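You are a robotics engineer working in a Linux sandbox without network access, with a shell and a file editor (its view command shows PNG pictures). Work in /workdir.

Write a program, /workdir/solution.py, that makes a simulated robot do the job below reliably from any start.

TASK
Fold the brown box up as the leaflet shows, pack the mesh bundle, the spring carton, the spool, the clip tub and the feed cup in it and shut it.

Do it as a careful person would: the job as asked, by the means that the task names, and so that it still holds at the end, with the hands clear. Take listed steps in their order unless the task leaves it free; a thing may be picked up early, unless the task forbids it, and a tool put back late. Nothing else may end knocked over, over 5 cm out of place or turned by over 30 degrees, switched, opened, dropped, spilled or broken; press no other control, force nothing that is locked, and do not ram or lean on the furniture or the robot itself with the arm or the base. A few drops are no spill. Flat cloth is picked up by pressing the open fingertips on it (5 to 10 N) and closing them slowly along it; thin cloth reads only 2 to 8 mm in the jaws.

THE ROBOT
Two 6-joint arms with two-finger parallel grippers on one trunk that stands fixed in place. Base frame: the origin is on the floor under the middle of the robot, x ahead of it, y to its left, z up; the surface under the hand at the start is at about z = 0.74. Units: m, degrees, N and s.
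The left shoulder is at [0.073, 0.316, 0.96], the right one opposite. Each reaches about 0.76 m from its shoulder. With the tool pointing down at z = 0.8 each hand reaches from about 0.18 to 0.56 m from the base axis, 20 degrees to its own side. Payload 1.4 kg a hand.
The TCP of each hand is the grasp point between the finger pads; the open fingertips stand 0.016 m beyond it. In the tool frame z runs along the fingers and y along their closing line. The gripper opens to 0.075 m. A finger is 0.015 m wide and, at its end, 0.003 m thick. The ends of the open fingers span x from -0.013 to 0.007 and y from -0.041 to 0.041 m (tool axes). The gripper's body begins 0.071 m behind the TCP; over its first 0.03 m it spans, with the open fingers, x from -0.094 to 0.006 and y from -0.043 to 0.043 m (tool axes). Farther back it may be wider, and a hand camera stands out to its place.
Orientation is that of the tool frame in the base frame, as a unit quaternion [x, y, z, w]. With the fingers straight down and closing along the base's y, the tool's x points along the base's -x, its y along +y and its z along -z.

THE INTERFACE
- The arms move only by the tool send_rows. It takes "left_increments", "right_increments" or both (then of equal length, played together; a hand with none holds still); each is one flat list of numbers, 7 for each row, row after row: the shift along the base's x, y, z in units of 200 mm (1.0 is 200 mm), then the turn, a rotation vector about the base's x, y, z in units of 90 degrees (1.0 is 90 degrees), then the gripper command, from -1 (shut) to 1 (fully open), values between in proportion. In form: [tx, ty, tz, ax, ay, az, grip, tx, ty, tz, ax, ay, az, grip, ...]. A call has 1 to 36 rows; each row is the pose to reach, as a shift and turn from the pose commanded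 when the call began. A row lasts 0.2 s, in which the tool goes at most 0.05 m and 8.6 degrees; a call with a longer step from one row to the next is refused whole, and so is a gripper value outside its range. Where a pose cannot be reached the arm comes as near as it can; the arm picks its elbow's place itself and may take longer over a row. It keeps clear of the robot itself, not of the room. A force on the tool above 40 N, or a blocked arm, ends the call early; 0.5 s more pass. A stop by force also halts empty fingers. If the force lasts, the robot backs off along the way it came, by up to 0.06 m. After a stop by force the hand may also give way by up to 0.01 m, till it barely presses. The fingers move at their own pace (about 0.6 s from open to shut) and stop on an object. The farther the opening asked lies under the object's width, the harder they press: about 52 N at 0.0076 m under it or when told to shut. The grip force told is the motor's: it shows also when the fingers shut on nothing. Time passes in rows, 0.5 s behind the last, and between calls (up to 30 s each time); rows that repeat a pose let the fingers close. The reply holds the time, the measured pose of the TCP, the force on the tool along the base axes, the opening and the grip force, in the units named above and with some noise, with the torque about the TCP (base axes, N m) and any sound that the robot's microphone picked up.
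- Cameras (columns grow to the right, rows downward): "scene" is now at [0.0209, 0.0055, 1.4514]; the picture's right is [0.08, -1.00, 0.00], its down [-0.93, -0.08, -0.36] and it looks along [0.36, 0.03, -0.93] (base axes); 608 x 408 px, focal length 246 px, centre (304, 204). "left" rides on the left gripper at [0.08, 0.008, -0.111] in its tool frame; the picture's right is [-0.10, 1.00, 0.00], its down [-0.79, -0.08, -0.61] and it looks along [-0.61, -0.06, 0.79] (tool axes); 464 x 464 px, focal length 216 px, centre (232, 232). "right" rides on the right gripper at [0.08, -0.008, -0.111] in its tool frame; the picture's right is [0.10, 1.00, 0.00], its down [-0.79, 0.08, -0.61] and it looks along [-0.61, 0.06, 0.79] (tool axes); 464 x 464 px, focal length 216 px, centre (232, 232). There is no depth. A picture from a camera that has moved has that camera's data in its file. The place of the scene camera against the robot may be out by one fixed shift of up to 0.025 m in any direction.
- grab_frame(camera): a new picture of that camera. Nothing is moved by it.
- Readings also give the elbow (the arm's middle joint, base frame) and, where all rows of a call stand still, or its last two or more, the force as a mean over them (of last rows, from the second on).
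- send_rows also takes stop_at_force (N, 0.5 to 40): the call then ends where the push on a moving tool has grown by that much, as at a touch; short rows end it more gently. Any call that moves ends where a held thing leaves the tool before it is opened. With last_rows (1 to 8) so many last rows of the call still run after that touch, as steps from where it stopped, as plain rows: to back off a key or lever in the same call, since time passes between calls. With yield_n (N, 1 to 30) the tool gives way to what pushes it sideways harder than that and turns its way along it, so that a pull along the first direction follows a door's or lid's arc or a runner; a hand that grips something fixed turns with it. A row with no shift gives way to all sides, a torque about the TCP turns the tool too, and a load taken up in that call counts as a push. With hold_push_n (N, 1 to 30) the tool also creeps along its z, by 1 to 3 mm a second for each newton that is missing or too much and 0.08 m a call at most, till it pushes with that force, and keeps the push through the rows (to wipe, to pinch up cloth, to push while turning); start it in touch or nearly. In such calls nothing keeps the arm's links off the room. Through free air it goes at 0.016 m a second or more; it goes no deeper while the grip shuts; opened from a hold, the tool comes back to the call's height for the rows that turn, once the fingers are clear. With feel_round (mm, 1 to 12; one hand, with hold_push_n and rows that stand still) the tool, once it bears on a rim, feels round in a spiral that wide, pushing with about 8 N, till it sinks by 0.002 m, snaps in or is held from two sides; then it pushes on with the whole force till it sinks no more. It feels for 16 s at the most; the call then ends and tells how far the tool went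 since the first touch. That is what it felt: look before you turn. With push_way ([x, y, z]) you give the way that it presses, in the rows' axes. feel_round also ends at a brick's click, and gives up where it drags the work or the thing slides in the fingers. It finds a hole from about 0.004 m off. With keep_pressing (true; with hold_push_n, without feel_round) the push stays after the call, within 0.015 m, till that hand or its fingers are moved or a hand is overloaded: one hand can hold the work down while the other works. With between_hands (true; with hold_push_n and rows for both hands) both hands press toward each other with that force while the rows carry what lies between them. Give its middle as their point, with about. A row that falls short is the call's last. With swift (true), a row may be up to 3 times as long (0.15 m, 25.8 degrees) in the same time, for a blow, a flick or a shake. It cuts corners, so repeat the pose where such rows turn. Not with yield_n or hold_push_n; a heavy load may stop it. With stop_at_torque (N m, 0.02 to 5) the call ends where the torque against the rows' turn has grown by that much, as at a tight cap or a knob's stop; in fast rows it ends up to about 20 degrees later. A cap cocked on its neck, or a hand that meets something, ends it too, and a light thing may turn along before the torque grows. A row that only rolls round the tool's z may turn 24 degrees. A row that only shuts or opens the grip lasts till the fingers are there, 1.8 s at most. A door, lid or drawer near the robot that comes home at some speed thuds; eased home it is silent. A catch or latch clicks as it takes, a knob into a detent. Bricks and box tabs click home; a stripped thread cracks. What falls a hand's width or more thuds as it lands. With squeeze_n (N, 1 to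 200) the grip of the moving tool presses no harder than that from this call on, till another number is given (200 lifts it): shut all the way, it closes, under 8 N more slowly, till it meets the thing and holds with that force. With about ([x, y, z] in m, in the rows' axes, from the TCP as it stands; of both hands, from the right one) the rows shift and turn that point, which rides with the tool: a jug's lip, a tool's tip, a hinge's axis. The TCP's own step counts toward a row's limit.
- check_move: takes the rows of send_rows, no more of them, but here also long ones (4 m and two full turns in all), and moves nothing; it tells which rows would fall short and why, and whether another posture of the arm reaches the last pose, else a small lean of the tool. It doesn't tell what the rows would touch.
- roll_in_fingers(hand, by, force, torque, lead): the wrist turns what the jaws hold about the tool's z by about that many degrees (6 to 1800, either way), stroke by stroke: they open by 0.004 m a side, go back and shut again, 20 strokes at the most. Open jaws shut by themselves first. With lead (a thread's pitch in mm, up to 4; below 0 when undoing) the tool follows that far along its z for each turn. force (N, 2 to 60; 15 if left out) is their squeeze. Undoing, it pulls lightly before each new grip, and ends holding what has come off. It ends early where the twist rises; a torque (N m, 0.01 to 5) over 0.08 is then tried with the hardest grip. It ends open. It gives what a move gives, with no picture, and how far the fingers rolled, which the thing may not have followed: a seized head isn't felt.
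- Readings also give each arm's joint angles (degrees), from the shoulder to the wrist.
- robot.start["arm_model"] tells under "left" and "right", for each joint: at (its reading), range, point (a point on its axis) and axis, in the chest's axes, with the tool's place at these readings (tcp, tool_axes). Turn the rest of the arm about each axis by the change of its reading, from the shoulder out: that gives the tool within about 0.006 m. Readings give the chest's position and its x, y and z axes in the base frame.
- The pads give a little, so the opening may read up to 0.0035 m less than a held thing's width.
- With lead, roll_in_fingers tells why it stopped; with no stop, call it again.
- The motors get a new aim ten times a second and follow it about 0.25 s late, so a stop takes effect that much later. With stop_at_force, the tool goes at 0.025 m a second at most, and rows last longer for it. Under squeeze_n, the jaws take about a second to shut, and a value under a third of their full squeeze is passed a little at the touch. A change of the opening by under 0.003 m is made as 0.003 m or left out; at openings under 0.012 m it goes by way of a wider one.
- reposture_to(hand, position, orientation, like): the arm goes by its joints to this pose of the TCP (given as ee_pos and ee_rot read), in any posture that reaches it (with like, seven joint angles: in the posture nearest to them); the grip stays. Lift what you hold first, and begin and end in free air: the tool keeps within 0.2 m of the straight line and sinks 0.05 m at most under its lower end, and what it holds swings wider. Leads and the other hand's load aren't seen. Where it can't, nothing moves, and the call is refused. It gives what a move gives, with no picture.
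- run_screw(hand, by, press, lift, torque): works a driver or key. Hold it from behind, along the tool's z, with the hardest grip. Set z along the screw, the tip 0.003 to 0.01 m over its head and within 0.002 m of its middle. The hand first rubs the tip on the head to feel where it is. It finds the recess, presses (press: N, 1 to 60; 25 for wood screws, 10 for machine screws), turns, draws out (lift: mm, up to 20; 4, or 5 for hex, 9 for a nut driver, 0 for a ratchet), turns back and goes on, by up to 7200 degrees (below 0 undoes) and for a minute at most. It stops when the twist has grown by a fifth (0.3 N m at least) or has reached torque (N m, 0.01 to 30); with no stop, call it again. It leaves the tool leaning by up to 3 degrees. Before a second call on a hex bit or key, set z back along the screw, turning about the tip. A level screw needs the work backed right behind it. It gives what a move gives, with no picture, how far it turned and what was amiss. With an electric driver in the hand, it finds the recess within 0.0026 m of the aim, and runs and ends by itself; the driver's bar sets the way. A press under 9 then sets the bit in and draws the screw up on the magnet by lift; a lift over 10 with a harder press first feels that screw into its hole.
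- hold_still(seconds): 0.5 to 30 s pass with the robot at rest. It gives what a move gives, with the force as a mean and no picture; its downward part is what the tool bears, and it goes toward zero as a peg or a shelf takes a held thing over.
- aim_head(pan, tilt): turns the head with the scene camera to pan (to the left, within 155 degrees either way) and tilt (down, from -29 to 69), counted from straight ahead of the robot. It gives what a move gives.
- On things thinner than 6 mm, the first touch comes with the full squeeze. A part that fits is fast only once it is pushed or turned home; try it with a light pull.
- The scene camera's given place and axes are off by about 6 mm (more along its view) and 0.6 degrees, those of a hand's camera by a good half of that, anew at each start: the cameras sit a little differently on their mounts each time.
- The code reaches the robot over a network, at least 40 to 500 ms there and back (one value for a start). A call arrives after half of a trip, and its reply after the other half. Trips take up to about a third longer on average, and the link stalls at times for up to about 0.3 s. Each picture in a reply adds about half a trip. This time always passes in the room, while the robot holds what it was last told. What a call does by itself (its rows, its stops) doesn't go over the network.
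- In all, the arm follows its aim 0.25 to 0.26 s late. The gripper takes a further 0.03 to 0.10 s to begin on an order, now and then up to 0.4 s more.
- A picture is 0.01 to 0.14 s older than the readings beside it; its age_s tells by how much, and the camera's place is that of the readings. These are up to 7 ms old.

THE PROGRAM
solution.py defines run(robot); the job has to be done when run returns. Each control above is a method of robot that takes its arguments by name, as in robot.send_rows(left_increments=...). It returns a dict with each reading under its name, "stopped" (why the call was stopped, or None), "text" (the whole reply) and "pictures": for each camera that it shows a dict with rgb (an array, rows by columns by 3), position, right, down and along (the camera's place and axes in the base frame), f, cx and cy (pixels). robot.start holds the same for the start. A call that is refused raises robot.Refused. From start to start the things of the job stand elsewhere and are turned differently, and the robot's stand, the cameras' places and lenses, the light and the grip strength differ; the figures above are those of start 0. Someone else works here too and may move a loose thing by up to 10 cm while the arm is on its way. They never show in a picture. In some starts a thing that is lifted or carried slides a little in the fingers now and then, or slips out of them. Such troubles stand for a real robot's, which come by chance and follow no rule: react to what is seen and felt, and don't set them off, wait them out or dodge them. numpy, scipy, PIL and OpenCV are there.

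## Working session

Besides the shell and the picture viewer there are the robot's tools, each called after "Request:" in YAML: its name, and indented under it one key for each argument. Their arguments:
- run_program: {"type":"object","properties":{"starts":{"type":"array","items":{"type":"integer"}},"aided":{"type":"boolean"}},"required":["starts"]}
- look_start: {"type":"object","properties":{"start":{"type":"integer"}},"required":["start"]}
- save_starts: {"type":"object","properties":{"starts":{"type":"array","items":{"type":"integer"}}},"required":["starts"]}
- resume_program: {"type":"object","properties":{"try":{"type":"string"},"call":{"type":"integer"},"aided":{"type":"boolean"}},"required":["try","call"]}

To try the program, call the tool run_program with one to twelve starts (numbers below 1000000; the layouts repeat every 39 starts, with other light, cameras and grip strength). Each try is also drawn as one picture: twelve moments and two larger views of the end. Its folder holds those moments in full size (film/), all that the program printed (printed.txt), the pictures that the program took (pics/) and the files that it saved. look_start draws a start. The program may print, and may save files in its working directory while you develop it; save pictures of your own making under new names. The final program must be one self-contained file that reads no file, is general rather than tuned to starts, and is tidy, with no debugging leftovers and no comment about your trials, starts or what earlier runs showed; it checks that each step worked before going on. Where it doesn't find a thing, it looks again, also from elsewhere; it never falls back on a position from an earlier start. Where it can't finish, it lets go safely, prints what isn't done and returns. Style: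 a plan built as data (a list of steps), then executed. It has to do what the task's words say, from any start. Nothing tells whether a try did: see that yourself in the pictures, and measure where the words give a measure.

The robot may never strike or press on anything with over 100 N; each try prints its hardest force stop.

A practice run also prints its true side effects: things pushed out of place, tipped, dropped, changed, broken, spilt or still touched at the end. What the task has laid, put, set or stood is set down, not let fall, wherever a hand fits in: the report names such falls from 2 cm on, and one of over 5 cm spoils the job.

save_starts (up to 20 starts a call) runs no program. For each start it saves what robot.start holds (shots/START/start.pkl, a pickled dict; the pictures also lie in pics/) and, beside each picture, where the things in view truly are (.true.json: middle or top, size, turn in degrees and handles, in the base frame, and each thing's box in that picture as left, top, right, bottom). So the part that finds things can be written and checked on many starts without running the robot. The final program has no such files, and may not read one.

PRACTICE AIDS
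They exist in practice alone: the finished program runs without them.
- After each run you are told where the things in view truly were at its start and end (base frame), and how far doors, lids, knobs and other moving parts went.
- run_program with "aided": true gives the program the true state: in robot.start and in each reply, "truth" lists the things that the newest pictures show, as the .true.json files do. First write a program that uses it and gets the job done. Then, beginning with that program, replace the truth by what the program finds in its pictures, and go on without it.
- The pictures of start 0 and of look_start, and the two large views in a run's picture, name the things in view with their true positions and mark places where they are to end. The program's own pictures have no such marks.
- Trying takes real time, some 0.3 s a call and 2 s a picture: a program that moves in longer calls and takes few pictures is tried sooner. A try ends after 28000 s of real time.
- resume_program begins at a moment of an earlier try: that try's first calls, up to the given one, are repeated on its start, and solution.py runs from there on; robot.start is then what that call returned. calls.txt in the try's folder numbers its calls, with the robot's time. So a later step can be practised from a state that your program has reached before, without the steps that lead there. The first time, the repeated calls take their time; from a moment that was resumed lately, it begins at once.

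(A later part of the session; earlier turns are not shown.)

```bash
cd /workdir && cat src/00_head.py src/05_box.py src/10_rig.py
```

```text
"""Fold the mailer box, pack five things in it and shut it."""
import contextlib
import re

import cv2
import numpy as np
from scipy.spatial.transform import Rotation

TABLE = 0.74
MM = 0.001
X, Y, Z = np.eye(3)
HANDS = ('left', 'right')
SIDE = {'left': 1, 'right': -1}
OTHER = {'left': 'right', 'right': 'left'}


class Failed(Exception):
    """An attempt at a step went wrong."""


# ---------------------------------------------------------------- geometry

def unit(v):
    v = np.asarray(v, float)
    return v / np.linalg.norm(v)


def turn(vec):
    return cv2.Rodrigues(np.asarray(vec, float))[0]


def rot(axis, degrees):
    return turn(unit(axis) * np.radians(degrees))


def rotvec(R):
    return Rotation.from_matrix(R).as_rotvec()


def pose(p=(0, 0, 0), R=np.eye(3)):
    T = np.eye(4)
    T[:3, :3], T[:3, 3] = R, p
    return T


def inv(T):
    return pose(-T[:3, :3].T @ T[:3, 3], T[:3, :3].T)


def apply(T, points):
    return np.asarray(points, float) @ T[:3, :3].T + T[:3, 3]


def axes(z, x):
    """The rotation with this z axis and its x axis as near to x as can be."""
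    z = unit(z)
    x = unit(np.asarray(x, float) - z * (z @ x))
    return np.column_stack([x, np.cross(z, x), z])


def about(point, axis, degrees):
    R = rot(axis, degrees)
    return pose(np.asarray(point) - R @ point, R)


def nudged(T, twist):
    """T shifted by twist[:3] and turned about its own origin by twist[3:]."""
    return pose(T[:3, 3] + twist[:3], turn(twist[3:]) @ T[:3, :3])


def shifted(T, shift):
    return pose(T[:3, 3] + shift, T[:3, :3])


def twist_to(A, B):
    return np.r_[B[:3, 3] - A[:3, 3], rotvec(B[:3, :3] @ A[:3, :3].T)]


def cross(a, b):
    return np.stack([a[..., 1] * b[..., 2] - a[..., 2] * b[..., 1],
                     a[..., 2] * b[..., 0] - a[..., 0] * b[..., 2],
                     a[..., 0] * b[..., 1] - a[..., 1] * b[..., 0]], -1)


def polar(degrees):
    return np.array([np.cos(np.radians(degrees)), np.sin(np.radians(degrees))])


def bearing(v):
    return np.degrees(np.arctan2(v[1], v[0]))


def slopes(function, at):
    here = function(at)
    return np.array([(function(at + 1e-5 * e) - here) / 1e-5 for e in np.eye(len(at))]).T


DOWN = axes(-Z, -X)


# ---------------------------------------------------------------- the arms

JOINTS = [0, 1, 3, 4, 5, 6]
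FRICTION = np.array([0.24, 0.65, 0.55, 0.38, 0.42, 0.35])   # degrees that a joint trails its aim
PLAY = np.array([0.18, 0.05, 0.04, 0.05, 0.07, 0.04])       # degrees of backlash, each way
STIFFNESS = np.array([80, 80, 80, 10, 10, 10])              # N m a radian
TIP = np.array([0.002, 0, 0.0155])                          # the end of the shut fingers, tool frame
SAG = np.array([0.0, 0.07, 0.05, 0.55, 0.35, 0.0])          # degrees for each N m of weight
HAND_BALLS = MM * np.array([                                # the hand as balls: x, y, z, radius
    (0, 30, 0, 16), (0, -30, 0, 16), (-14, 36, -28, 24), (-14, -36, -28, 24), (-35, 38, -58, 30), (-35, -38, -58, 30),
    (-72, 25, -78, 34), (-72, -25, -78, 34), (-18, 25, -84, 34), (-18, -25, -84, 34), (-44, 0, -125, 40),
    (-44, 0, -166, 42), (25, 0, -135, 22), (82, 0, -118, 34)])


class Arm:
    """Kinematics of one arm; angles in degrees."""

    def __init__(self, start, hand):
        model = start['arm_model'][hand]
        chest = pose(start['chest position'], np.array(start['chest axes']).T)
        self.side, self.zero = SIDE[hand], np.array(model['at'])[JOINTS]
        self.low, self.high = np.array(model['range'])[JOINTS].T
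        self.points = apply(chest, np.array(model['point'])[JOINTS])
        self.axes = np.array([chest[:3, :3] @ unit(model['axis'][j]) for j in JOINTS])
        tool = Rotation.from_matrix(np.array(model['tool_axes']).T).as_matrix()
        self.tool = chest @ pose(model['tcp'], tool)

    def chain(self, q):
        """The tool's pose, and a point on and the direction of each joint's axis."""
        R, t = np.eye(3), np.zeros(3)
        points, dirs = np.empty((6, 3)), np.empty((6, 3))
        for j, angle in enumerate(np.radians(q - self.zero)):
            points[j], dirs[j] = R @ self.points[j] + t, R @ self.axes[j]
            Q = turn(dirs[j] * angle)
            R, t = Q @ R, Q @ (t - points[j]) + points[j]
        return pose(t, R) @ self.tool, points, dirs

    def fk(self, q):
        return self.chain(q)[0]

    def jacobian(self, q, point=(0, 0, 0)):
        T, points, dirs = self.chain(q)
        return np.vstack([cross(dirs, apply(T, point) - points).T, dirs.T])

    def strain(self, q, wrench):
        """How far the aim must lie beyond q for the fingertips to put this force and torque on things."""
        return np.degrees(self.jacobian(q, TIP).T @ wrench / STIFFNESS) if np.any(wrench) else 0

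    def ik(self, goal, q, rounds=30):
        """Joint angles near q for this pose, and how far they miss it (m)."""
        weight = np.array([1, 1, 1, 0.15, 0.15, 0.15])
        for _ in range(rounds):
            T, points, dirs = self.chain(q)
            miss = weight * np.r_[goal[:3, 3] - T[:3, 3], cv2.Rodrigues(goal[:3, :3] @ T[:3, :3].T)[0].ravel()]
            if miss @ miss < 1e-9:
                break
            J = weight[:, None] * np.vstack([cross(dirs, T[:3, 3] - points).T, dirs.T])
            step = np.degrees(np.linalg.solve(J.T @ J + 2e-5 * np.eye(6), J.T @ miss))
            q = np.clip(q + step * min(1, 25 / (abs(step).max() + 1e-9)), self.low, self.high)
        return q, np.linalg.norm(miss)

    def posture(self, T):
        """Joint angles for a pose or an array of poses, and the degrees left to the nearest joint limit
        or to a straight elbow (below 0: out of reach)."""
        x, z = T[..., :3, 0], T[..., :3, 2]
        wrist = T[..., :3, 3] - 0.044 * x - 0.1662 * z - self.points[0]
        swing = np.arctan2(wrist[..., 1], wrist[..., 0])
        ahead = np.stack([np.cos(swing), np.sin(swing), 0 * swing], -1)
        pitch = np.arctan2(-z[..., 2], (z * ahead).sum(-1))
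        yaw = np.arcsin(np.clip(cross(ahead, z)[..., 2], -1, 1))
        under = -np.sin(pitch)[..., None] * ahead - np.cos(pitch)[..., None] * Z
        roll = np.arctan2((cross(under, x) * z).sum(-1), (under * x).sum(-1))
        out = np.hypot(wrist[..., 0], wrist[..., 1]) - 0.02 - 0.0741 * np.cos(pitch)
        up = wrist[..., 2] - 0.0409 + 0.0741 * np.sin(pitch)
        upper, fore, span = 0.264, 0.2523, np.hypot(out, up)
        bend = np.arccos(np.clip((span ** 2 - upper ** 2 - fore ** 2) / (2 * upper * fore), -1, 1))
        shoulder = np.arctan2(out, up) - np.arctan2(fore * np.sin(bend), upper + fore * np.cos(bend))
        elbow = bend + np.radians(13.8)
        q = np.degrees(np.stack([-self.side * swing, shoulder, elbow, pitch - shoulder - elbow + np.pi / 2,
                                 np.pi / 2 + self.side * yaw, -self.side * roll], -1))
        room = np.minimum(q - self.low, self.high - q).min(-1)
        return q, np.minimum(room, np.degrees(bend) - 15 - 1000 * np.maximum(0, span - upper - fore))

    def room(self, path):
        """The least room to the joint limits along a path."""
        return self.posture(np.array(path))[1].min(-1)

    def balls(self, T):
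        """The hand and the arm as balls (x, y, z, radius) for a pose or an array of poses."""
        q = np.radians(self.posture(T)[0])
        ahead = np.stack([np.cos(q[..., 0]), -self.side * np.sin(q[..., 0]), 0 * q[..., 0]], -1)
        shoulder = self.points[0] + 0.02 * ahead + 0.0409 * Z
        elbow = shoulder + 0.264 * (np.sin(q[..., 1:2]) * ahead + np.cos(q[..., 1:2]) * Z)
        pitch = q[..., 1:4].sum(-1, keepdims=True) - np.pi / 2
        hand = np.swapaxes(T[..., :3, :3] @ HAND_BALLS[:, :3].T + T[..., :3, 3:], -1, -2)
        knuckle = hand[..., 11, :] - 0.0741 * (np.cos(pitch) * ahead - np.sin(pitch) * Z)
        links = np.stack([a + t * (b - a) for a, b in ((shoulder, elbow), (elbow, knuckle)) for t in np.linspace(0.2, 1, 5)], -2)
        radii = np.r_[HAND_BALLS[:, 3], [0.05] * 4, 0.07, 0.06, [0.045] * 4]
        middles = np.concatenate([hand, links], -2)
        return np.concatenate([middles, np.broadcast_to(radii[:, None], middles.shape[:-1] + (1,))], -1)

    def sag(self, q):
        """How far the joints give under the arm's weight."""
        T, points, dirs = self.chain(q)
        places = np.array([(points[1] + points[2]) / 2, (points[2] + points[3]) / 2, (points[3] + points[4]) / 2,
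                           points[5], apply(T, [-0.028, 0, -0.1])])
        masses = np.array([1.2, 1.0, 0.45, 0.4, 0.78])
        borne = np.arange(1, 6)[None] >= np.arange(6)[:, None]
        levers = cross(places[None] - points[:, None], -9.81 * Z) * (borne * masses)[..., None]
        return SAG * (levers.sum(1) * dirs).sum(1)


# ---------------------------------------------------------------- the box

CARD = 0.003


class Panel:
    """A piece of the blank. Millimetres on the flat blank: x to its right, y toward the lid."""

    def __init__(self, parent, crease, out, corners):
        self.parent = parent
        self.crease, self.out = np.r_[np.multiply(crease, MM), CARD / 2], np.r_[out, 0.0]
        self.axis = np.cross(self.out, Z)
        self.corners = np.array(corners) * MM
        self.length = ((self.corners - self.crease[:2]) @ self.out[:2]).max()


def both_ways(half):
    return half + [(-x, y) for x, y in half[::-1]]


PANELS = {
    'base': Panel(None, (0, 0), (1, 0), both_ways([(91.5, -86.7), (91.5, 86.7)])),
    'front wall': Panel('base', (0, -86.7), (0, -1), both_ways([(92, -129.6), (92, -86.7)])),
    'wall top': Panel('front wall', (0, -129.6), (0, -1), both_ways([(89, -136.2), (89, -129.6)])),
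    'inner wall': Panel('wall top', (0, -136.2), (0, -1), both_ways([(86.2, -176.6), (89, -136.2)])),
    'back wall': Panel('base', (0, 86.7), (0, 1), both_ways([(92, 86.7), (92, 129.7)])),
    'lid': Panel('back wall', (0, 129.7), (0, 1), both_ways([(87, 129.7), (87, 286.3), (82, 292.7)])),
    'lid flap': Panel('lid', (0, 292.7), (0, 1), both_ways([(82, 292.7), (70.5, 327.4)]))}
for end, sign in (('right', 1), ('left', -1)):
    for name, parent, crease, out, corners in (
            ('side', 'base', (91.5, 0), (1, 0), [(91.5, -83.4), (134.7, -83.4), (134.7, 83.4), (91.5, 83.4)]),
            ('front ear', end + ' side', (114, -83.4), (0, -1),
             [(94.7, -138.2), (122.8, -138.2), (133, -118.1), (133, -83.4), (94.7, -83.4)]),
            ('back ear', end + ' side', (114, 83.4), (0, 1),
             [(94.7, 83.4), (133, 83.4), (133, 114.4), (122.8, 134.6), (94.7, 134.6)]),
            ('lid wing', 'lid', (87, 215), (1, 0),
             [(87, 136), (98, 139.9), (107.8, 150), (114.9, 160.9), (122, 175), (122, 272.7), (87, 286.3)])):
        PANELS[end + ' ' + name] = Panel(parent, np.multiply(crease, (sign, 1)), np.multiply(out, (sign, 1)),
                                         [(sign * x, y) for x, y in corners[::sign]])
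NAMES = list(PANELS)
HINGE = {name: 32 + k for k, name in enumerate(NAMES) if k}      # where the estimate keeps each fold's angle
FOLDS = slice(33, 32 + len(NAMES))
CARRIES = np.eye(len(NAMES), dtype=bool)                         # [a, b]: panel b turns with panel a
for k, name in enumerate(NAMES[1:], 1):
    CARRIES[:, k] |= CARRIES[:, NAMES.index(PANELS[name].parent)]


def panel_frames(folds):
    """For each panel, the motion that takes it from the flat blank to its place in the box's frame."""
    frames = [np.eye(4)]
    for name, fold in zip(NAMES[1:], folds):
        panel = PANELS[name]
        R = turn(panel.axis * fold)
        frames.append(frames[NAMES.index(panel.parent)] @ pose(panel.crease - R @ panel.crease, R))
    return np.array(frames)


def panel_corners(folds):
    return [apply(F, np.c_[panel.corners, np.full(len(panel.corners), CARD / 2)])
            for F, panel in zip(panel_frames(folds), PANELS.values())]


def flat_pose(place):
    return pose([place[0], place[1], TABLE], turn(place[2] * Z))


# ---------------------------------------------------------------- calibration and motion

OFFSET = {'left': slice(0, 6), 'right': slice(12, 18)}      # joint offsets, radians
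MOUNT = {'left': slice(6, 12), 'right': slice(18, 24), 'scene': slice(24, 30)}
BOX = slice(30, 33)                                         # x, y, yaw
SLACK = np.array([0.125, 0.38])                              # farther from its aim than this, an arm counts as blocked


def wrench(push):
    """Forces, filled up with zero torques where they have none."""
    push = np.asarray(push, float)
    return push if push.shape[-1] == 6 else np.concatenate([push, 0 * push], -1)


def off_the_plate(aim):
    """The aim moved ahead, if need be, till the robot no longer takes the hand for too near its own plate."""
    body = apply(aim, [(x, y, z) for x in (-0.094, 0.006) for y in (-0.06, 0.06) for z in (-0.071, -0.12)])
    return shifted(aim, max(0, 0.171 - body[:, 0].min() - max(0, body[:, 2].min() - 0.9)) * X)


class Rig:
    """The robot, with a running estimate of its own errors and of the box's place."""

    def __init__(self, robot):
        self.robot = robot
        self.arm = {h: Arm(robot.start, h) for h in HANDS}
        self.state = np.zeros(33 + len(HINGE))
        arm = [0.012] * 3 + [0.035] * 3 + [0.003] * 3 + [0.006] * 3
        self.cov = np.diag(np.square(arm + arm + [0.015] * 3 + [0.012] * 3 + [1, 1, 1] + [0.001] * len(HINGE)))
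        self.q, self.play, self.read = {}, {h: np.zeros(6) for h in HANDS}, {}
        self.white, self.edge, self.leaflet, self.places, self.clicks = {}, 0.2, np.array([1.0, 0, 0, 0]), {}, 0
        self.take(robot.start)
        self.aim = dict(self.read)
        self.lead = {h: np.zeros(6) for h in HANDS}
        self.goal = {h: self.tool(h) for h in HANDS}
        self.grip = {h: 0.075 for h in HANDS}
        self.push = {h: np.zeros(6) for h in HANDS}
        self.adrift = set(HANDS)

    def take(self, reply):
        """Note the readings of a reply."""
        self.reply = {name: value for name, value in reply.items() if name not in ('pictures', 'truth')}
        self.clicks += sum(line.count('click') for line in reply.get('text', '').split('\n') if line.startswith('heard'))
        for h in HANDS:
            self.read[h] = pose(reply[h + '_ee_pos'], Rotation.from_quat(reply[h + '_ee_rot']).as_matrix())
            q = self.arm[h].ik(self.read[h], np.array(reply[h + '_joint angles'])[JOINTS], 4)[0]
            self.play[h] = np.clip(self.play[h] - (q - self.q.get(h, q)), -PLAY, PLAY)
            self.q[h] = q
        return reply

    def error(self, h, q, state=None):
        """True joint angles minus read ones, backlash apart."""
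        return np.degrees((self.state if state is None else state)[OFFSET[h]]) + self.arm[h].sag(q)

    def tool(self, h, state=None):
        """Where the tool truly is."""
        return self.arm[h].fk(self.q[h] + self.play[h] + self.error(h, self.q[h], state))

    def force(self, h):
        return np.array(self.reply[h + '_ft_force'])

    def width(self, h):
        return self.reply[h + '_grip_width']

    def box(self, state=None):
        return flat_pose((self.state if state is None else state)[BOX])

    def angle(self, name):
        return np.degrees(self.state[HINGE[name]])

    def expect(self, angles):
        for name, angle in angles.items():
            self.state[HINGE[name]] = np.radians(angle)

    def doubt(self, part, spread):
        """Allow for a change in this part of the estimate."""
        index = np.arange(len(self.state))[part]
        self.cov[index, index] += np.square(spread)

    def camera(self, shot, state=None):
        """Where a picture was truly taken from."""
        state = self.state if state is None else state
        mount = nudged(np.eye(4), state[MOUNT[shot.name]])
        if shot.name == 'scene':
            return shot.given @ mount
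        arm = self.arm[shot.name]
        true = arm.fk(shot.q + shot.play + self.error(shot.name, shot.q, state))
        return true @ inv(arm.fk(shot.q)) @ shot.given @ mount

    def look(self, name):
        return Shot(self, name, self.robot.grab_frame(camera=name)['pictures'][name])

    def send(self, aims, grips, loose=False, **options):
        """Play lists of aims (poses as the robot reads them), 36 rows a call; a stop is a failure.
        With loose, it goes on when the robot finds that something has left the fingers."""
        aims, grips = {h: list(aims[h]) for h in aims}, {h: list(grips[h]) for h in aims}
        while any(aims.values()):
            self.fill_in(aims, grips)
            rows = {h + '_increments': [float(v) for T, grip in zip(aims[h][:36], grips[h]) for v in np.r_[
                twist_to(self.aim[h], T) / np.repeat([0.2, np.pi / 2], 3), np.clip(grip / 0.0375 - 1, -1, 1)]] for h in aims}
            reply = self.take(self.robot.send_rows(**rows, **options))
            stopped = reply['stopped'] or ('out of reach' if 'out of reach' in reply['text'] else None)
            row = re.search(r'row (\d+)', stopped or '')
            done = int(row.group(1)) - 1 if row else min(36, *map(len, aims.values())) - 1
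            for h in aims:
                self.aim[h], self.grip[h] = self.read[h] if stopped else aims[h][done], grips[h][done]
            self.adrift |= set(aims) if stopped else set()
            if stopped and not (loose and 'left the tool' in stopped):
                for h in aims:
                    self.goal[h], self.lead[h], self.push[h] = self.tool(h), np.zeros(6), np.zeros(6)
                raise Failed(stopped)
            for h in aims:
                back = [nudged(self.aim[h], k / 6 * twist_to(self.aim[h], aims[h][done])) for k in range(1, 7)] if stopped else []
                aims[h], grips[h] = back + aims[h][done + 1:], [grips[h][done]] * len(back) + grips[h][done + 1:]

    def fill_in(self, aims, grips):
        """Put rows between aims that lie farther apart than a row can go."""
        k = 0
        while k < len(next(iter(aims.values()))):
            before = {h: aims[h][k - 1] if k else self.aim[h] for h in aims}
            moves = {h: twist_to(before[h], aims[h][k]) for h in aims}
            if any(np.linalg.norm(m[:3]) > 0.047 or np.linalg.norm(m[3:]) > 0.138 for m in moves.values()):
                for h in aims:
                    aims[h].insert(k, nudged(before[h], moves[h] / 2))
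                    grips[h].insert(k, grips[h][k])
            else:
                k += 1

    def anchor_aim(self, h):
        """After a stop the robot's aim is not known exactly: set it anew. The hand must be in free air."""
        if h in self.adrift:
            try:
                self.take(self.robot.reposture_to(hand=h, position=list(self.aim[h][:3, 3]), like=self.reply[h + '_joint angles'],
                                                  orientation=list(Rotation.from_matrix(self.aim[h][:3, :3]).as_quat())))
                self.adrift.discard(h)
            except self.robot.Refused:
                pass

    def follow(self, paths, grips=None, pushes=None, step=0.03, rest=1, lead=True, **options):
        """Take each hand through its list of true poses; the lists are played together."""
        paths = {h: [self.goal[h]] + list(path) for h, path in paths.items()}
        grips = {h: np.broadcast_to((grips or {}).get(h, self.grip[h]), len(paths[h]) - 1) for h in paths}
        pushes = {h: np.vstack([self.push[h], np.broadcast_to(wrench((pushes or {}).get(h, np.zeros(3))), (len(paths[h]) - 1, 6))])
                  for h in paths}
        aims, widths = {h: [] for h in paths}, {h: [] for h in paths}
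        q = {h: self.arm[h].ik(self.goal[h], self.q[h])[0] for h in paths}
        for k in range(len(next(iter(grips.values())))):
            moves = {h: twist_to(path[k], path[k + 1]) for h, path in paths.items()}
            count = max(max(np.linalg.norm(m[:3]) / step, np.linalg.norm(m[3:]) / min(0.115, 8 * step),
                            np.linalg.norm((pushes[h][k + 1] - pushes[h][k]) * [1, 1, 1, 5, 5, 5]) / 3) for h, m in moves.items())
            for share in np.linspace(0, 1, max(1, int(np.ceil(count))) + 1)[1:]:
                for h in paths:
                    new = self.arm[h].ik(nudged(paths[h][k], share * moves[h]), q[h])[0]
                    if lead:
                        self.lead[h] = np.clip(self.lead[h] + 3 * (new - q[h]) * FRICTION, -FRICTION - PLAY, FRICTION + PLAY)
                    q[h] = new
                    strain = self.arm[h].strain(new, pushes[h][k] + share * (pushes[h][k + 1] - pushes[h][k]))
                    if np.any(strain):
                        lag = twist_to(self.arm[h].fk(new), self.arm[h].fk(new + strain)).reshape(2, 3)
                        strain /= max(1, *np.linalg.norm(lag, axis=1) / SLACK)
                    aims[h].append(off_the_plate(self.arm[h].fk(new - self.error(h, new) + self.lead[h] + strain)))
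                    widths[h].append(grips[h][k])
        for h in paths:
            aims[h] += aims[h][-1:] * rest
            widths[h] += widths[h][-1:] * rest
            self.goal[h], self.push[h] = paths[h][-1], pushes[h][-1]
        self.send(aims, widths, **options)

    def go(self, h, *path, grip=None, push=(0, 0, 0), **options):
        self.follow({h: path}, None if grip is None else {h: grip}, {h: push}, **options)

    def gap(self, h, path, other=None):
        """The least distance between this arm on a path and the other arm."""
        mine = self.arm[h].balls(np.array(path)).reshape(-1, 1, 4)
        its = self.arm[OTHER[h]].balls(self.goal[OTHER[h]] if other is None else other)
        return (np.linalg.norm(mine[..., :3] - its[:, :3], axis=-1) - mine[..., 3] - its[:, 3]).min()

    def clearance(self, h, path):
        """The least distance of the hand on a path from the robot's plate and from the leaflet."""
        x, y, z, radius = np.moveaxis(self.arm[h].balls(np.array(path))[..., :len(HAND_BALLS), :], -1, 0)
        foot, skew, right, left = self.leaflet
        plate = np.hypot(np.maximum(0, x - 0.15), np.maximum(0, abs(z - 0.87) - 0.02))
        leaflet = np.linalg.norm(np.maximum(0, [0.87 * (foot + skew * y - x) + 0.5 * (z - TABLE), right - y, y - left]), axis=0)
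        return (np.minimum(plate, leaflet) - radius).min()

    def ease(self, h, path):
        """How much room a path leaves to joint limits and obstacles: 10 is ample, below 0 too little."""
        return min(10, self.arm[h].room(path), 500 * self.gap(h, path), 3 + 500 * self.clearance(h, path))

    def travel(self, h, T, height=0.1, grip=None, step=0.04):
        """Go up to this height over the table, across, round the other arm if need be, and down to T."""
        def raised(T):
            return shifted(T, max(0, TABLE + height - T[2, 3]) * Z)

        def sweep(A, B):
            first, last = arm.posture(A)[0], arm.posture(B)[0]
            return [raised(arm.fk(q)) for q in np.linspace(first, last, 2 + int(abs(last - first).max() / 5.5))[1:-1]] + [B]

        arm, start, end, ways = self.arm[h], raised(self.goal[h]), raised(T), []
        if h in self.adrift:
            self.go(h, start, rest=0)
            self.anchor_aim(h)
        for aside in (0, 0.06, 0.12, 0.2):
            stops = [start] + [shifted(A, aside * unit([-0.4, SIDE[h], 0])) for A in (start, end) if aside] + [end]
            way = [start] + [P for A, B in zip(stops, stops[1:]) for P in sweep(A, B)]
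            ways.append((min(0.02, self.gap(h, way), 0.015 + self.clearance(h, way)), -aside, way))
        self.go(h, *max(ways, key=lambda w: w[:2])[2], T, grip=grip, step=step, loose=True)

    def force_along(self, h, path, grips, points, most=14, gain=0.9):
        """Take a point of the tool along a path, pushing harder wherever it falls behind."""
        force = self.push[h][:3]
        for T, grip, point in zip(path, np.broadcast_to(grips, len(path)), np.broadcast_to(points, (len(path), 3))):
            push = np.r_[force, np.cross(T[:3, :3] @ (point - TIP), force)]
            self.go(h, T, grip=grip, push=push, step=0.012, rest=0, loose=True)
            J = self.arm[h].jacobian(self.q[h], point)[:3]
            miss = apply(T, point) - apply(self.tool(h), point)
            force = force + gain * np.linalg.solve(J / STIFFNESS @ J.T, miss)
            force *= min(1, most / np.linalg.norm(force))

    def settle(self, h, within=0.001, rounds=3):
        """Work off what friction has left of the way to the goal."""
        arm = self.arm[h]
        for _ in range(rounds):
            miss = twist_to(self.tool(h), self.goal[h])
            if np.linalg.norm(miss[:3]) < within:
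                break
            J = np.radians(arm.jacobian(self.q[h])) * np.array([1, 1, 1, 0.05, 0.05, 0.05])[:, None]
            need = np.linalg.solve(J.T @ J + 1e-7 * np.eye(6), J.T @ (miss * [1, 1, 1, 0.05, 0.05, 0.05]))
            aim = arm.ik(self.aim[h], self.q[h])[0]
            ahead = aim - self.q[h]
            slack = np.where(ahead * need < 0, -ahead + np.sign(need) * 0.6 * FRICTION, 0) * (abs(need) > 0.12)
            aim = aim + np.clip(need, -1.2, 1.2) + slack
            true = arm.ik(self.goal[h], self.q[h])[0]
            self.lead[h] = aim - true + self.error(h, true)
            self.send({h: [off_the_plate(arm.fk(aim))] * 2}, {h: [self.grip[h]] * 2})
```

```bash
cd /workdir && cat src/20_see.py src/25_things.py
```

```text
# ---------------------------------------------------------------- pictures

GRIPPER = MM * np.array([(x, y, z) for x in (7, -94) for y in (-41, 41) for z in (-67, -92)])
FINGER = MM * np.array([(6, 0, 12), (-3, 0, 15), (7, 19, -62), (7, 19, -70), (7, 4, -80), (7, -2, -72), (-50, 0, -35), (-94, 0, -58)])


class Shot:
    """A picture, in colours relative to the table's, and the readings that go with it."""

    def __init__(self, rig, name, picture):
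        self.name, self.f, self.centre = name, picture['f'], np.array([picture['cx'], picture['cy']]) - 0.5
        self.given = pose(picture['position'], axes(picture['along'], picture['right']))
        self.own = np.zeros(picture['rgb'].shape[:2], 'f4')
        if name in HANDS:
            self.q, self.play = rig.q[name], rig.play[name]
            for part in [GRIPPER] + [(FINGER + Y * rig.width(name) / 2) * [1, s, 1] for s in (1, -1)]:
                cv2.fillConvexPoly(self.own, cv2.convexHull(self.project(self.given, apply(rig.read[name], part)).astype('i4')), 1)
            self.own = cv2.dilate(self.own, np.ones((15, 15)))
        self.balls = np.vstack([rig.arm[h].balls(rig.tool(h)) for h in HANDS if h != name])
        self.colour = cv2.GaussianBlur(picture['rgb'].astype('f4'), (0, 0), 0.7) + 4
        if name not in rig.white:
            rig.white[name] = self.table_colour()
        self.colour /= rig.white[name]
        self.dark = 0.22 if name in HANDS else 0.45

    def table_colour(self):
        spots = np.stack(np.meshgrid(np.arange(0.33, 0.55, 0.005), np.arange(-0.55, 0.55, 0.005), TABLE), -1).reshape(-1, 3)
        colours = self.sample(self.colour, self.project(self.given, spots[~self.hides(self.given, spots)]), 0)
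        level = colours.mean(1)
        grey = (level > 65) & (level < 190) & (np.ptp(colours, axis=1) < 0.27 * level)
        if grey.sum() < 50:
            raise Failed('the table is not in view')
        return np.median(colours[grey], 0).astype('f4')

    def project(self, camera, points):
        local = apply(inv(camera), points)
        return self.centre + self.f * local[..., :2] / np.maximum(local[..., 2:], 1e-3)

    def rays(self, camera, pixels):
        return np.concatenate([(pixels - self.centre) / self.f, np.ones(pixels.shape[:-1] + (1,))], -1) @ camera[:3, :3].T

    def hides(self, camera, points):
        """Which points lie behind an arm."""
        sights, middles = points - camera[:3, 3], self.balls[:, :3] - camera[:3, 3]
        lengths = np.linalg.norm(sights, axis=-1, keepdims=True)
        along = np.clip(sights / lengths @ middles.T, 0, lengths)
        other = ((middles ** 2).sum(1) - 2 * along * (sights / lengths @ middles.T) + along ** 2 < self.balls[:, 3] ** 2).any(-1)
        return other | (self.sample(self.own, self.project(camera, points), 0) > 0)

    def sample(self, image, pixels, outside=np.nan):
        flat = pixels.reshape(-1, pixels.shape[-2] if pixels.ndim > 2 else 1, 2).astype('f4')
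        values = cv2.remap(image, flat, None, cv2.INTER_LINEAR, borderValue=(outside,) * 3)
        return values.reshape(pixels.shape[:-1] + image.shape[2:])

    def plan_view(self, camera, centre, reach, cell, height=0.0):
        """The picture as seen from straight above on a level plane: its points and their colours."""
        steps = np.arange(-round(reach / cell), round(reach / cell) + 1) * cell
        points = np.stack(np.meshgrid(centre[0] + steps, centre[1] + steps, TABLE + height, indexing='ij'), -1)[:, :, 0]
        return points, self.sample(self.colour, self.project(camera, points))


def warmth_of(colour):
    return (colour[..., 0] - colour[..., 2]) / (colour[..., 0] + colour[..., 2])


# ---------------------------------------------------------------- seeing the box

def panel_rims():
    """Points along the rim of every panel (panel, x, y, outward x, outward y), and the rims as half planes."""
    samples, planes = [], np.zeros((len(NAMES), 7, 3))
    for k, panel in enumerate(PANELS.values()):
        for j, (a, b) in enumerate(zip(panel.corners, np.roll(panel.corners, -1, 0))):
            d, length = unit(b - a), np.linalg.norm(b - a)
            planes[k, j] = d[1], -d[0], a @ [-d[1], d[0]]
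            samples += [(k, *(a + t * d), d[1], -d[0]) for t in np.arange(0.003, length - 0.0029, 0.004) if length > 0.012]
    samples = np.array(samples)
    from_tab = np.where(samples[:, 2] < -0.176, abs(abs(samples[:, 1]) - 0.05), 1)
    samples[from_tab < 0.014, 2] -= 0.0029
    return samples[abs(from_tab - 0.016) > 0.003], planes


RIMS, RIM_PLANES = panel_rims()


def first_hit(frames, origin, rays):
    """The nearest panel on each ray, and its distance in lengths of the ray."""
    start = np.einsum('pji,pj->pi', frames[:, :3, :3], origin - frames[:, :3, 3])
    ways = rays @ frames[:, :3, :3]
    far = (CARD / 2 - start[:, 2:]) / (ways[..., 2] + 1e-12)
    spots = start[:, None, :2] + far[..., None] * ways[..., :2]
    inside = (spots @ RIM_PLANES[:, :, :2].transpose(0, 2, 1) + RIM_PLANES[:, None, :, 2]).max(-1) <= 0.0005
    far = np.where(inside & (far > 0), far, np.inf)
    return far.argmin(0), far.min(0)


class Tracker:
    """Fits the camera's pose in the box's frame, and the folds, to the edges in a picture."""

    def __init__(self, rig, shot):
        self.shot, self.box, self.edge = shot, rig.box(), rig.edge
        self.camera, self.folds = inv(self.box) @ rig.camera(shot), rig.state[FOLDS].copy()
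        self.first = self.camera, self.folds.copy()
        self.slopes = slopes(lambda s: self.change(inv(rig.box(s)) @ rig.camera(shot, s), s[FOLDS]), rig.state)
        self.floor = np.diag(np.square([0.0005] * 3 + [0.002] * 3 + [0.008] * len(self.folds)))
        self.prior = np.linalg.inv(self.slopes @ rig.cov @ self.slopes.T + np.diag(np.diag(self.floor) * (np.arange(20) < 6)))

    def change(self, camera, folds):
        return np.r_[twist_to(self.first[0], camera), folds - self.first[1]]

    def contours(self, rims, folds):
        """Those of the rim points that should show as an edge: the point on the blank, its pixel,
        the way across the edge, and whether the table lies behind it."""
        shot, camera, frames, panel = self.shot, self.camera, panel_frames(folds), rims[:, 0].astype(int)
        R = frames[panel, :3, :3]
        low, out = (R[..., :2] @ rims[:, 1:3, None])[..., 0] + frames[panel, :3, 3], (R[..., :2] @ rims[:, 3:5, None])[..., 0]
        pixels = shot.project(camera, low)
        along = shot.project(camera, low + MM * cross(out, R[..., 2])) - pixels
        across = np.c_[along[:, 1], -along[:, 0]] / (np.linalg.norm(along, axis=1, keepdims=True) + 1e-9)
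        across *= np.sign(((shot.project(camera, low + MM * out) - pixels) * across).sum(1, keepdims=True))
        upper = ((shot.project(camera, low + CARD * R[..., 2]) - pixels) * across).sum(1) > 0
        points = low + CARD * R[..., 2] * upper[:, None]
        pixels, depth = shot.project(camera, points), apply(inv(camera), points)[:, 2]
        beyond = shot.rays(camera, pixels + 2.5 * across)
        behind, far = first_hit(frames, camera[:3, 3], beyond)
        ground = apply(self.box, camera[:3, 3] + beyond * (camera[2, 3] / np.maximum(-beyond[:, 2:], 1e-3)))[:, 0] - self.edge
        bare = np.isinf(far)
        slanted = abs((frames[behind, :3, 2] * R[..., 2]).sum(1)) < 0.8
        shows = (np.where(bare, (ground > 0.012) & (ground < 0.375), slanted & (far > depth + 0.001)) & (depth > 0.03)
                 & (first_hit(frames, camera[:3, 3], shot.rays(camera, pixels - 0.5 * across))[1] > depth - 0.006)
                 & (abs(pixels - shot.centre) < shot.centre - 4).all(1) & (np.linalg.norm(along, axis=1) > 0.25 * MM * shot.f / depth)
                 & ~shot.hides(self.box @ camera, apply(self.box, points)))
        return panel[shows], np.c_[rims[:, 1:3], CARD * upper][shows], pixels[shows], across[shows], bare[shows]

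    def search(self, pixels, across, bare, radius):
        """The best edge within so many pixels of each: its offset, its strength, and whether the robot is not in the way."""
        steps = np.arange(-radius - 3, radius + 3.1, 0.5)
        line = pixels[:, None] + steps[None, :, None] * across[:, None]
        along = across[:, None, ::-1] * [1, -1] * (1 if self.shot.name == 'scene' else 2.5)
        colour = np.mean([self.shot.sample(self.shot.colour, line + k * along) for k in (-1, 0, 1)], 0)
        warmth, light = warmth_of(colour), colour.mean(2)
        within, without = warmth[:, :-12] > 0.13, warmth[:, 12:] > 0.11
        outline = np.where(within & ~without & (light[:, 12:] > self.shot.dark), (warmth[:, 4:-8] - warmth[:, 8:-4]) / 0.06, 0)
        shading = np.where(within & without, abs(np.log(light[:, 4:-8] / light[:, 8:-4])) / 0.12, 0)
        edge = np.nan_to_num(np.where(bare[:, None], outline, shading))
        k = np.clip((edge * (1 - 0.3 * abs(steps[6:-6]) / radius)).argmax(1), 1, edge.shape[1] - 2)
        a, peak, b = (edge[np.arange(len(k)), k + d] for d in (-1, 0, 1))
        middle = len(steps) // 2
        dark = (light[:, middle - 6:middle + 7:12] < self.shot.dark + 0.08) & ~(warmth[:, middle - 6:middle + 7:12] > 0.13)
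        return steps[6:-6][k] + 0.5 * np.clip(0.5 * (a - b) / (a - 2 * peak + b - 1e-9), -1, 1), peak, ~dark.any(1)

    def scan(self, name, low, high, rims):
        """Try the angles of one fold; take the one whose edges show best."""
        k, scores, angles = NAMES.index(name), [], np.radians(np.arange(low, high + 1, 2.5))
        for angle in angles:
            self.folds[k - 1] = angle
            _, _, pixels, across, bare = self.contours(rims[CARRIES[k, rims[:, 0].astype(int)]], self.folds)
            offset, peak, free = self.search(pixels, across, bare, 2.5) if len(pixels) else np.zeros((3, 0))
            scores.append((np.where(bare, 1, 0.5) * ((peak > 1) / (1 + (offset / 2) ** 2) - 0.4 * free)).sum())
        self.folds[k - 1] = angles[np.argmax(scores)] if max(scores) > 2 else self.first[1][k - 1]
        return max(scores)

    def refine(self, rims, radii):
        """Tells how many edge points fit, and their share of those that should."""
        shot, creases = self.shot, np.array([[p.crease, p.axis] for p in PANELS.values()])[1:]
        for radius in radii:
            panel, spots, pixels, across, bare = self.contours(rims, self.folds)
            if len(panel) < 10:
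                return 0, 0.0
            offset, peak, free = self.search(pixels, across, bare, radius)
            target = (pixels * across).sum(1) + offset
            for _ in range(3):
                frames = panel_frames(self.folds)
                points = (frames[panel, :3, :3] @ spots[..., None])[..., 0] + frames[panel, :3, 3]
                local = apply(inv(self.camera), points)
                miss = (shot.project(self.camera, points) * across).sum(1) - target
                pull = shot.f / local[:, 2:] * np.c_[across, -(across * local[:, :2]).sum(1) / local[:, 2]] @ self.camera[:3, :3].T
                pivots, ways = np.moveaxis(creases @ frames[1:, :3, :3].transpose(0, 2, 1), 1, 0)
                swings = (cross(ways, points[:, None] - pivots - frames[1:, :3, 3]) * pull[:, None]).sum(-1) * CARRIES[1:, panel].T
                J = np.c_[-pull, -cross(points - self.camera[:3, 3], pull), swings]
                spread = max(0.7, radius / 5) * np.where(bare, 1, 2.5)
                weight = (peak > 1) / (1 + (miss / spread) ** 2) / (1.5 * spread) ** 2
                self.info = J.T @ (J * weight[:, None])
                step = -np.linalg.solve(self.info + self.prior, J.T @ (weight * miss) + self.prior @ self.change(self.camera, self.folds))
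                self.camera, self.folds = nudged(self.camera, step[:6]), self.folds + step[6:]
        fits = (peak > 1) & (abs(miss) < 1.5) & bare
        self.last = panel, pixels, bare, fits, free, (peak > 1) & (abs(miss) < 3)
        return fits.sum(), fits.sum() / max(1, (bare & (free | fits)).sum())

    def teach(self, rig):
        """Take the fit into the running estimate."""
        one, gain = np.eye(len(self.prior)), rig.cov @ self.slopes.T
        info = np.linalg.solve(one + self.info @ self.floor, self.info)
        rig.state = rig.state + gain @ self.prior @ self.change(self.camera, self.folds)
        rig.cov = rig.cov - gain @ info @ np.linalg.solve(one + self.slopes @ gain @ info, gain.T)
        rig.cov = (rig.cov + rig.cov.T) / 2


def match_box(rig, shot, reach, yaws):
    """The box's place, near the believed one, at which it best covers the card-coloured ground."""
    cell, size, camera, best = 0.004, 95, rig.camera(shot), (0, rig.state[BOX].copy())
    points, colour = shot.plan_view(camera, rig.state[BOX], reach + size * cell, cell)
    warmth, seen = warmth_of(colour), (colour.mean(2) > 0.5) & (points[..., 0] > rig.edge)
    ground = np.where((warmth > 0.13) & (warmth < 0.5), 1, np.where((warmth < 0.13) & seen, -1, 0)).astype('f4')
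    for yaw in rig.state[BOX][2] + np.radians(yaws):
        inside, box = np.zeros((2 * size + 1,) * 2, 'u1'), flat_pose([*rig.state[BOX][:2], yaw])
        for corners in panel_corners(rig.state[FOLDS]):
            sights = apply(box, corners) - camera[:3, 3]
            shadow = camera[:3, 3] + sights * (camera[2, 3] - TABLE) / np.maximum(-sights[:, 2:], 0.01) - box[:3, 3]
            cv2.fillPoly(inside, [np.round((shadow[:, 1::-1] / cell + size) * 16).astype('i4')], 1, shift=4)
        score = cv2.matchTemplate(ground, (2.0 * inside - cv2.dilate(inside, np.ones((17, 17)))).astype('f4'), cv2.TM_CCORR)
        if score.max() > best[0]:
            row, column = np.unravel_index(score.argmax(), score.shape)
            best = score.max(), np.r_[points[row + size, column + size, :2], yaw]
    return best[1]


def fit_box(rig, shot, loose=(), start=None):
    """Learn from a picture where the box is and how it is folded; loose lists (panel, least angle, greatest angle)
    for the folds that may be anywhere in that range. Tells whether the picture fitted."""
    tracker, known = Tracker(rig, shot), np.ones(len(NAMES), bool)
    if start is not None:
        tracker.camera = inv(flat_pose(start)) @ rig.camera(shot)
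    for name, _, _ in loose:
        known &= ~CARRIES[NAMES.index(name)]
    tracker.refine(RIMS[known[RIMS[:, 0].astype(int)]], (5, 3) if shot.name == 'scene' else (14, 9, 6, 4))
    for k, (name, low, high) in enumerate(loose):
        later = CARRIES[[NAMES.index(n) for n, _, _ in loose[k + 1:] if CARRIES[NAMES.index(name), NAMES.index(n)]]].any(0)
        tracker.scan(name, low, high, RIMS[~later[RIMS[:, 0].astype(int)]])
    count, share = tracker.refine(RIMS, (3, 2, 2) if shot.name == 'scene' else (5, 3, 3))
    rig.tracker, rig.quality = tracker, (count, round(share, 2))
    if count < 40 or share < 0.6:
        return False
    tracker.teach(rig)
    return True


# ---------------------------------------------------------------- seeing the things and the table

class Thing:
    """One of the things to pack. Sizes in millimetres; tint tells its colour from (red, green, blue),
    that colour reaches so deep down from its top, and label is the share of its top that is white."""

    def __init__(self, name, size, squeeze, tint=None, deep=0, label=None):
        self.name, self.squeeze, self.tint, self.deep, self.label = name, squeeze, tint, deep * MM, label
        self.length, self.width, self.height = np.multiply(size, MM)
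        self.round = self.length == self.width
        self.radius = self.length / 2 if self.round else np.hypot(self.length, self.width) / 2

    def outline(self, place, share=1):
        """Its rim on the table when it stands at (x, y, yaw)."""
        rim = polar(np.arange(0, 360, 15)).T if self.round else np.array([(1, 1), (-1, 1), (-1, -1), (1, -1)])
        return apply(flat_pose(place), np.c_[rim * [self.length / 2, self.width / 2] * share, np.zeros(len(rim))])


THINGS = {thing.name: thing for thing in (
    Thing('mesh bundle', (79, 54, 21), 14, lambda r, g, b: (r < 0.84 * g) & (b < 0.96 * g) & (b > r) & (g < 0.85), 14, (0.28, 1)),
    Thing('spring carton', (70, 36, 26), 14, lambda r, g, b: (b < 0.45 * g) & (r > g) & (r < 2 * g), 26),
    Thing('spool', (50, 50, 24), 16, lambda r, g, b: (r < 0.78 * b) & (g < 0.88 * b), 24, 0.72),
    Thing('clip tub', (49, 49, 29), 14, lambda r, g, b: g < 0.46 * r, 6),
    Thing('feed cup', (42, 42, 30), 12))}


def pattern(points, margin):
    """A template in cells of a millimetre: the shape round these points, less a margin outside it."""
    inside = np.zeros((131, 131), 'u1')
    cv2.fillConvexPoly(inside, cv2.convexHull(np.round((points[:, 1::-1] / MM + 65) * 16).astype('i4')), 1, shift=4)
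    return cv2.GaussianBlur((2.0 * inside - cv2.dilate(inside, np.ones((2 * margin + 1,) * 2))).astype('f4'), (0, 0), 2) / float(inside.sum())


def find_rim(thing, colour, cell):
    """How well a thin pale ring of the thing's size shows round each cell."""
    blue = cv2.GaussianBlur(np.log(np.nan_to_num(colour[..., 2], nan=1)), (0, 0), 0.0012 / cell)
    pale = (abs(warmth_of(colour)) < 0.17) & (colour[..., 2] > 0.7)

    def at(image, radius, way):
        return np.roll(image, -np.round(radius * way / cell).astype(int), (0, 1))
    radius = thing.radius - 0.0015
    return np.mean([np.clip(at(blue, radius, way) - np.maximum(at(blue, radius - 0.006, way), at(blue, radius + 0.006, way)), -0.05, 0.15)
                    * at(pale, radius, way) for way in polar(np.arange(0, 360, 15)).T], 0) / 0.053


def find_thing(rig, shot, thing, centre, reach, floor=0.0):
    """Where (x, y, yaw) a thing stands within reach of a point, and how well it shows there (about 1 when plainly)."""
    camera, cell = rig.camera(shot), 0.002 if reach > 0.15 else 0.001
    points, colour = shot.plan_view(camera, centre, reach + 0.07, cell, floor + thing.height)
    allowed = (abs(points[..., :2] - centre[:2]).max(-1) <= reach) & (points[..., 0] > rig.edge)
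    if thing.tint is None:
        score = cv2.GaussianBlur(find_rim(thing, colour, cell), (0, 0), 1) * allowed
        return np.r_[points.reshape(-1, 3)[score.argmax(), :2], 0], score.max()
    tinted = thing.tint(*np.moveaxis(colour, -1, 0)).astype('f4')
    near = points.reshape(-1, 3)[(cv2.blur(tinted, (round(thing.length / cell),) * 2) * allowed).argmax()]
    if reach > 0.15:
        return find_thing(rig, shot, thing, near, 0.03, floor)
    tinted = cv2.morphologyEx(tinted, cv2.MORPH_CLOSE, np.ones((11, 11)))
    pale = np.nan_to_num(colour.min(2), nan=0.5)
    white = np.clip((pale / cv2.blur(pale, (61, 61)) - 1.1) / 0.3, 0, 1)
    row, column = np.round((near - points[0, 0])[:2] / cell).astype(int)
    part, best = (slice(max(0, row - 85), row + 86), slice(max(0, column - 85), column + 86)), (0, np.r_[near[:2], 0])
    for yaw in np.radians([0] if thing.round else np.arange(0, 180, 3)):
        top = thing.outline([*near[:2], yaw]) + (floor + thing.height) * Z
        foot = top + (camera[:3, 3] - top + thing.deep * Z) * thing.deep / (camera[2, 3] - top[0, 2] + thing.deep)
        score = cv2.matchTemplate(tinted[part], pattern(np.vstack([top, foot]) - near, 12), cv2.TM_CCORR)
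        if thing.label:
            label = cv2.matchTemplate(white[part], pattern(thing.outline([0, 0, yaw], thing.label), 5), cv2.TM_CCORR)
            score = np.clip(score, 0, 0.3) * (1 + 2 * label) + 0.2 * score
        if score.max() > best[0]:
            best = score.max(), np.r_[points[part][65:, 65:][np.unravel_index(score.argmax(), score.shape)][:2], yaw]
    return best[1], best[0] / 0.7


def bare_table(rig, shot):
    """A plan view of the table: its points, their colours, and which of them show the bare top."""
    points, colour = shot.plan_view(rig.camera(shot), (0.45, 0), 0.7, 0.004)
    return points, colour, (np.ptp(colour, axis=2) < 0.13 * colour.mean(2)) & (abs(colour.mean(2) - 1) < 0.38)


def find_table(rig, shot):
    """Find the table's front edge and the foot of the leaflet."""
    points, colour, bare = bare_table(rig, shot)
    x, y = points[:, 0, 0], points[0, :, 1]
    top = (bare | (warmth_of(colour) > 0.13) & (colour.mean(2) > 0.9))[:, abs(y) < 0.45].mean(1)
    rig.edge = x[np.argmax((np.convolve(top > 0.6 * top.max(), np.ones(10))[9:] == 10) & (x > 0.2))]
    white = (colour.min(2) > 1.3) & ~shot.hides(rig.camera(shot), points) & (x > rig.edge + 0.24)[:, None] & (abs(y) < 0.48)
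    white = cv2.morphologyEx(white.astype('u1'), cv2.MORPH_OPEN, np.ones((1, 12)))
    first = np.argmax(white.sum(1) > 35)
    if not first:
        raise Failed('the leaflet is not in view')
    low = white[max(0, first - 12):first + 14]
    across, foot = y[low.any(0)], x[max(0, first - 12) + low.argmax(0)][low.any(0)]
    line = cv2.fitLine(np.float32([across, foot]).T, cv2.DIST_L1, 0, 1e-4, 1e-4).ravel()
    skew, across = line[1] / line[0], across[abs(foot - line[3] - (across - line[2]) * line[1] / line[0]) < 0.01]
    rig.leaflet = np.array([line[3] - skew * line[2] - 0.005, skew, min(across[0], across[-1] - 0.42), max(across[-1], across[0] + 0.42)])
```

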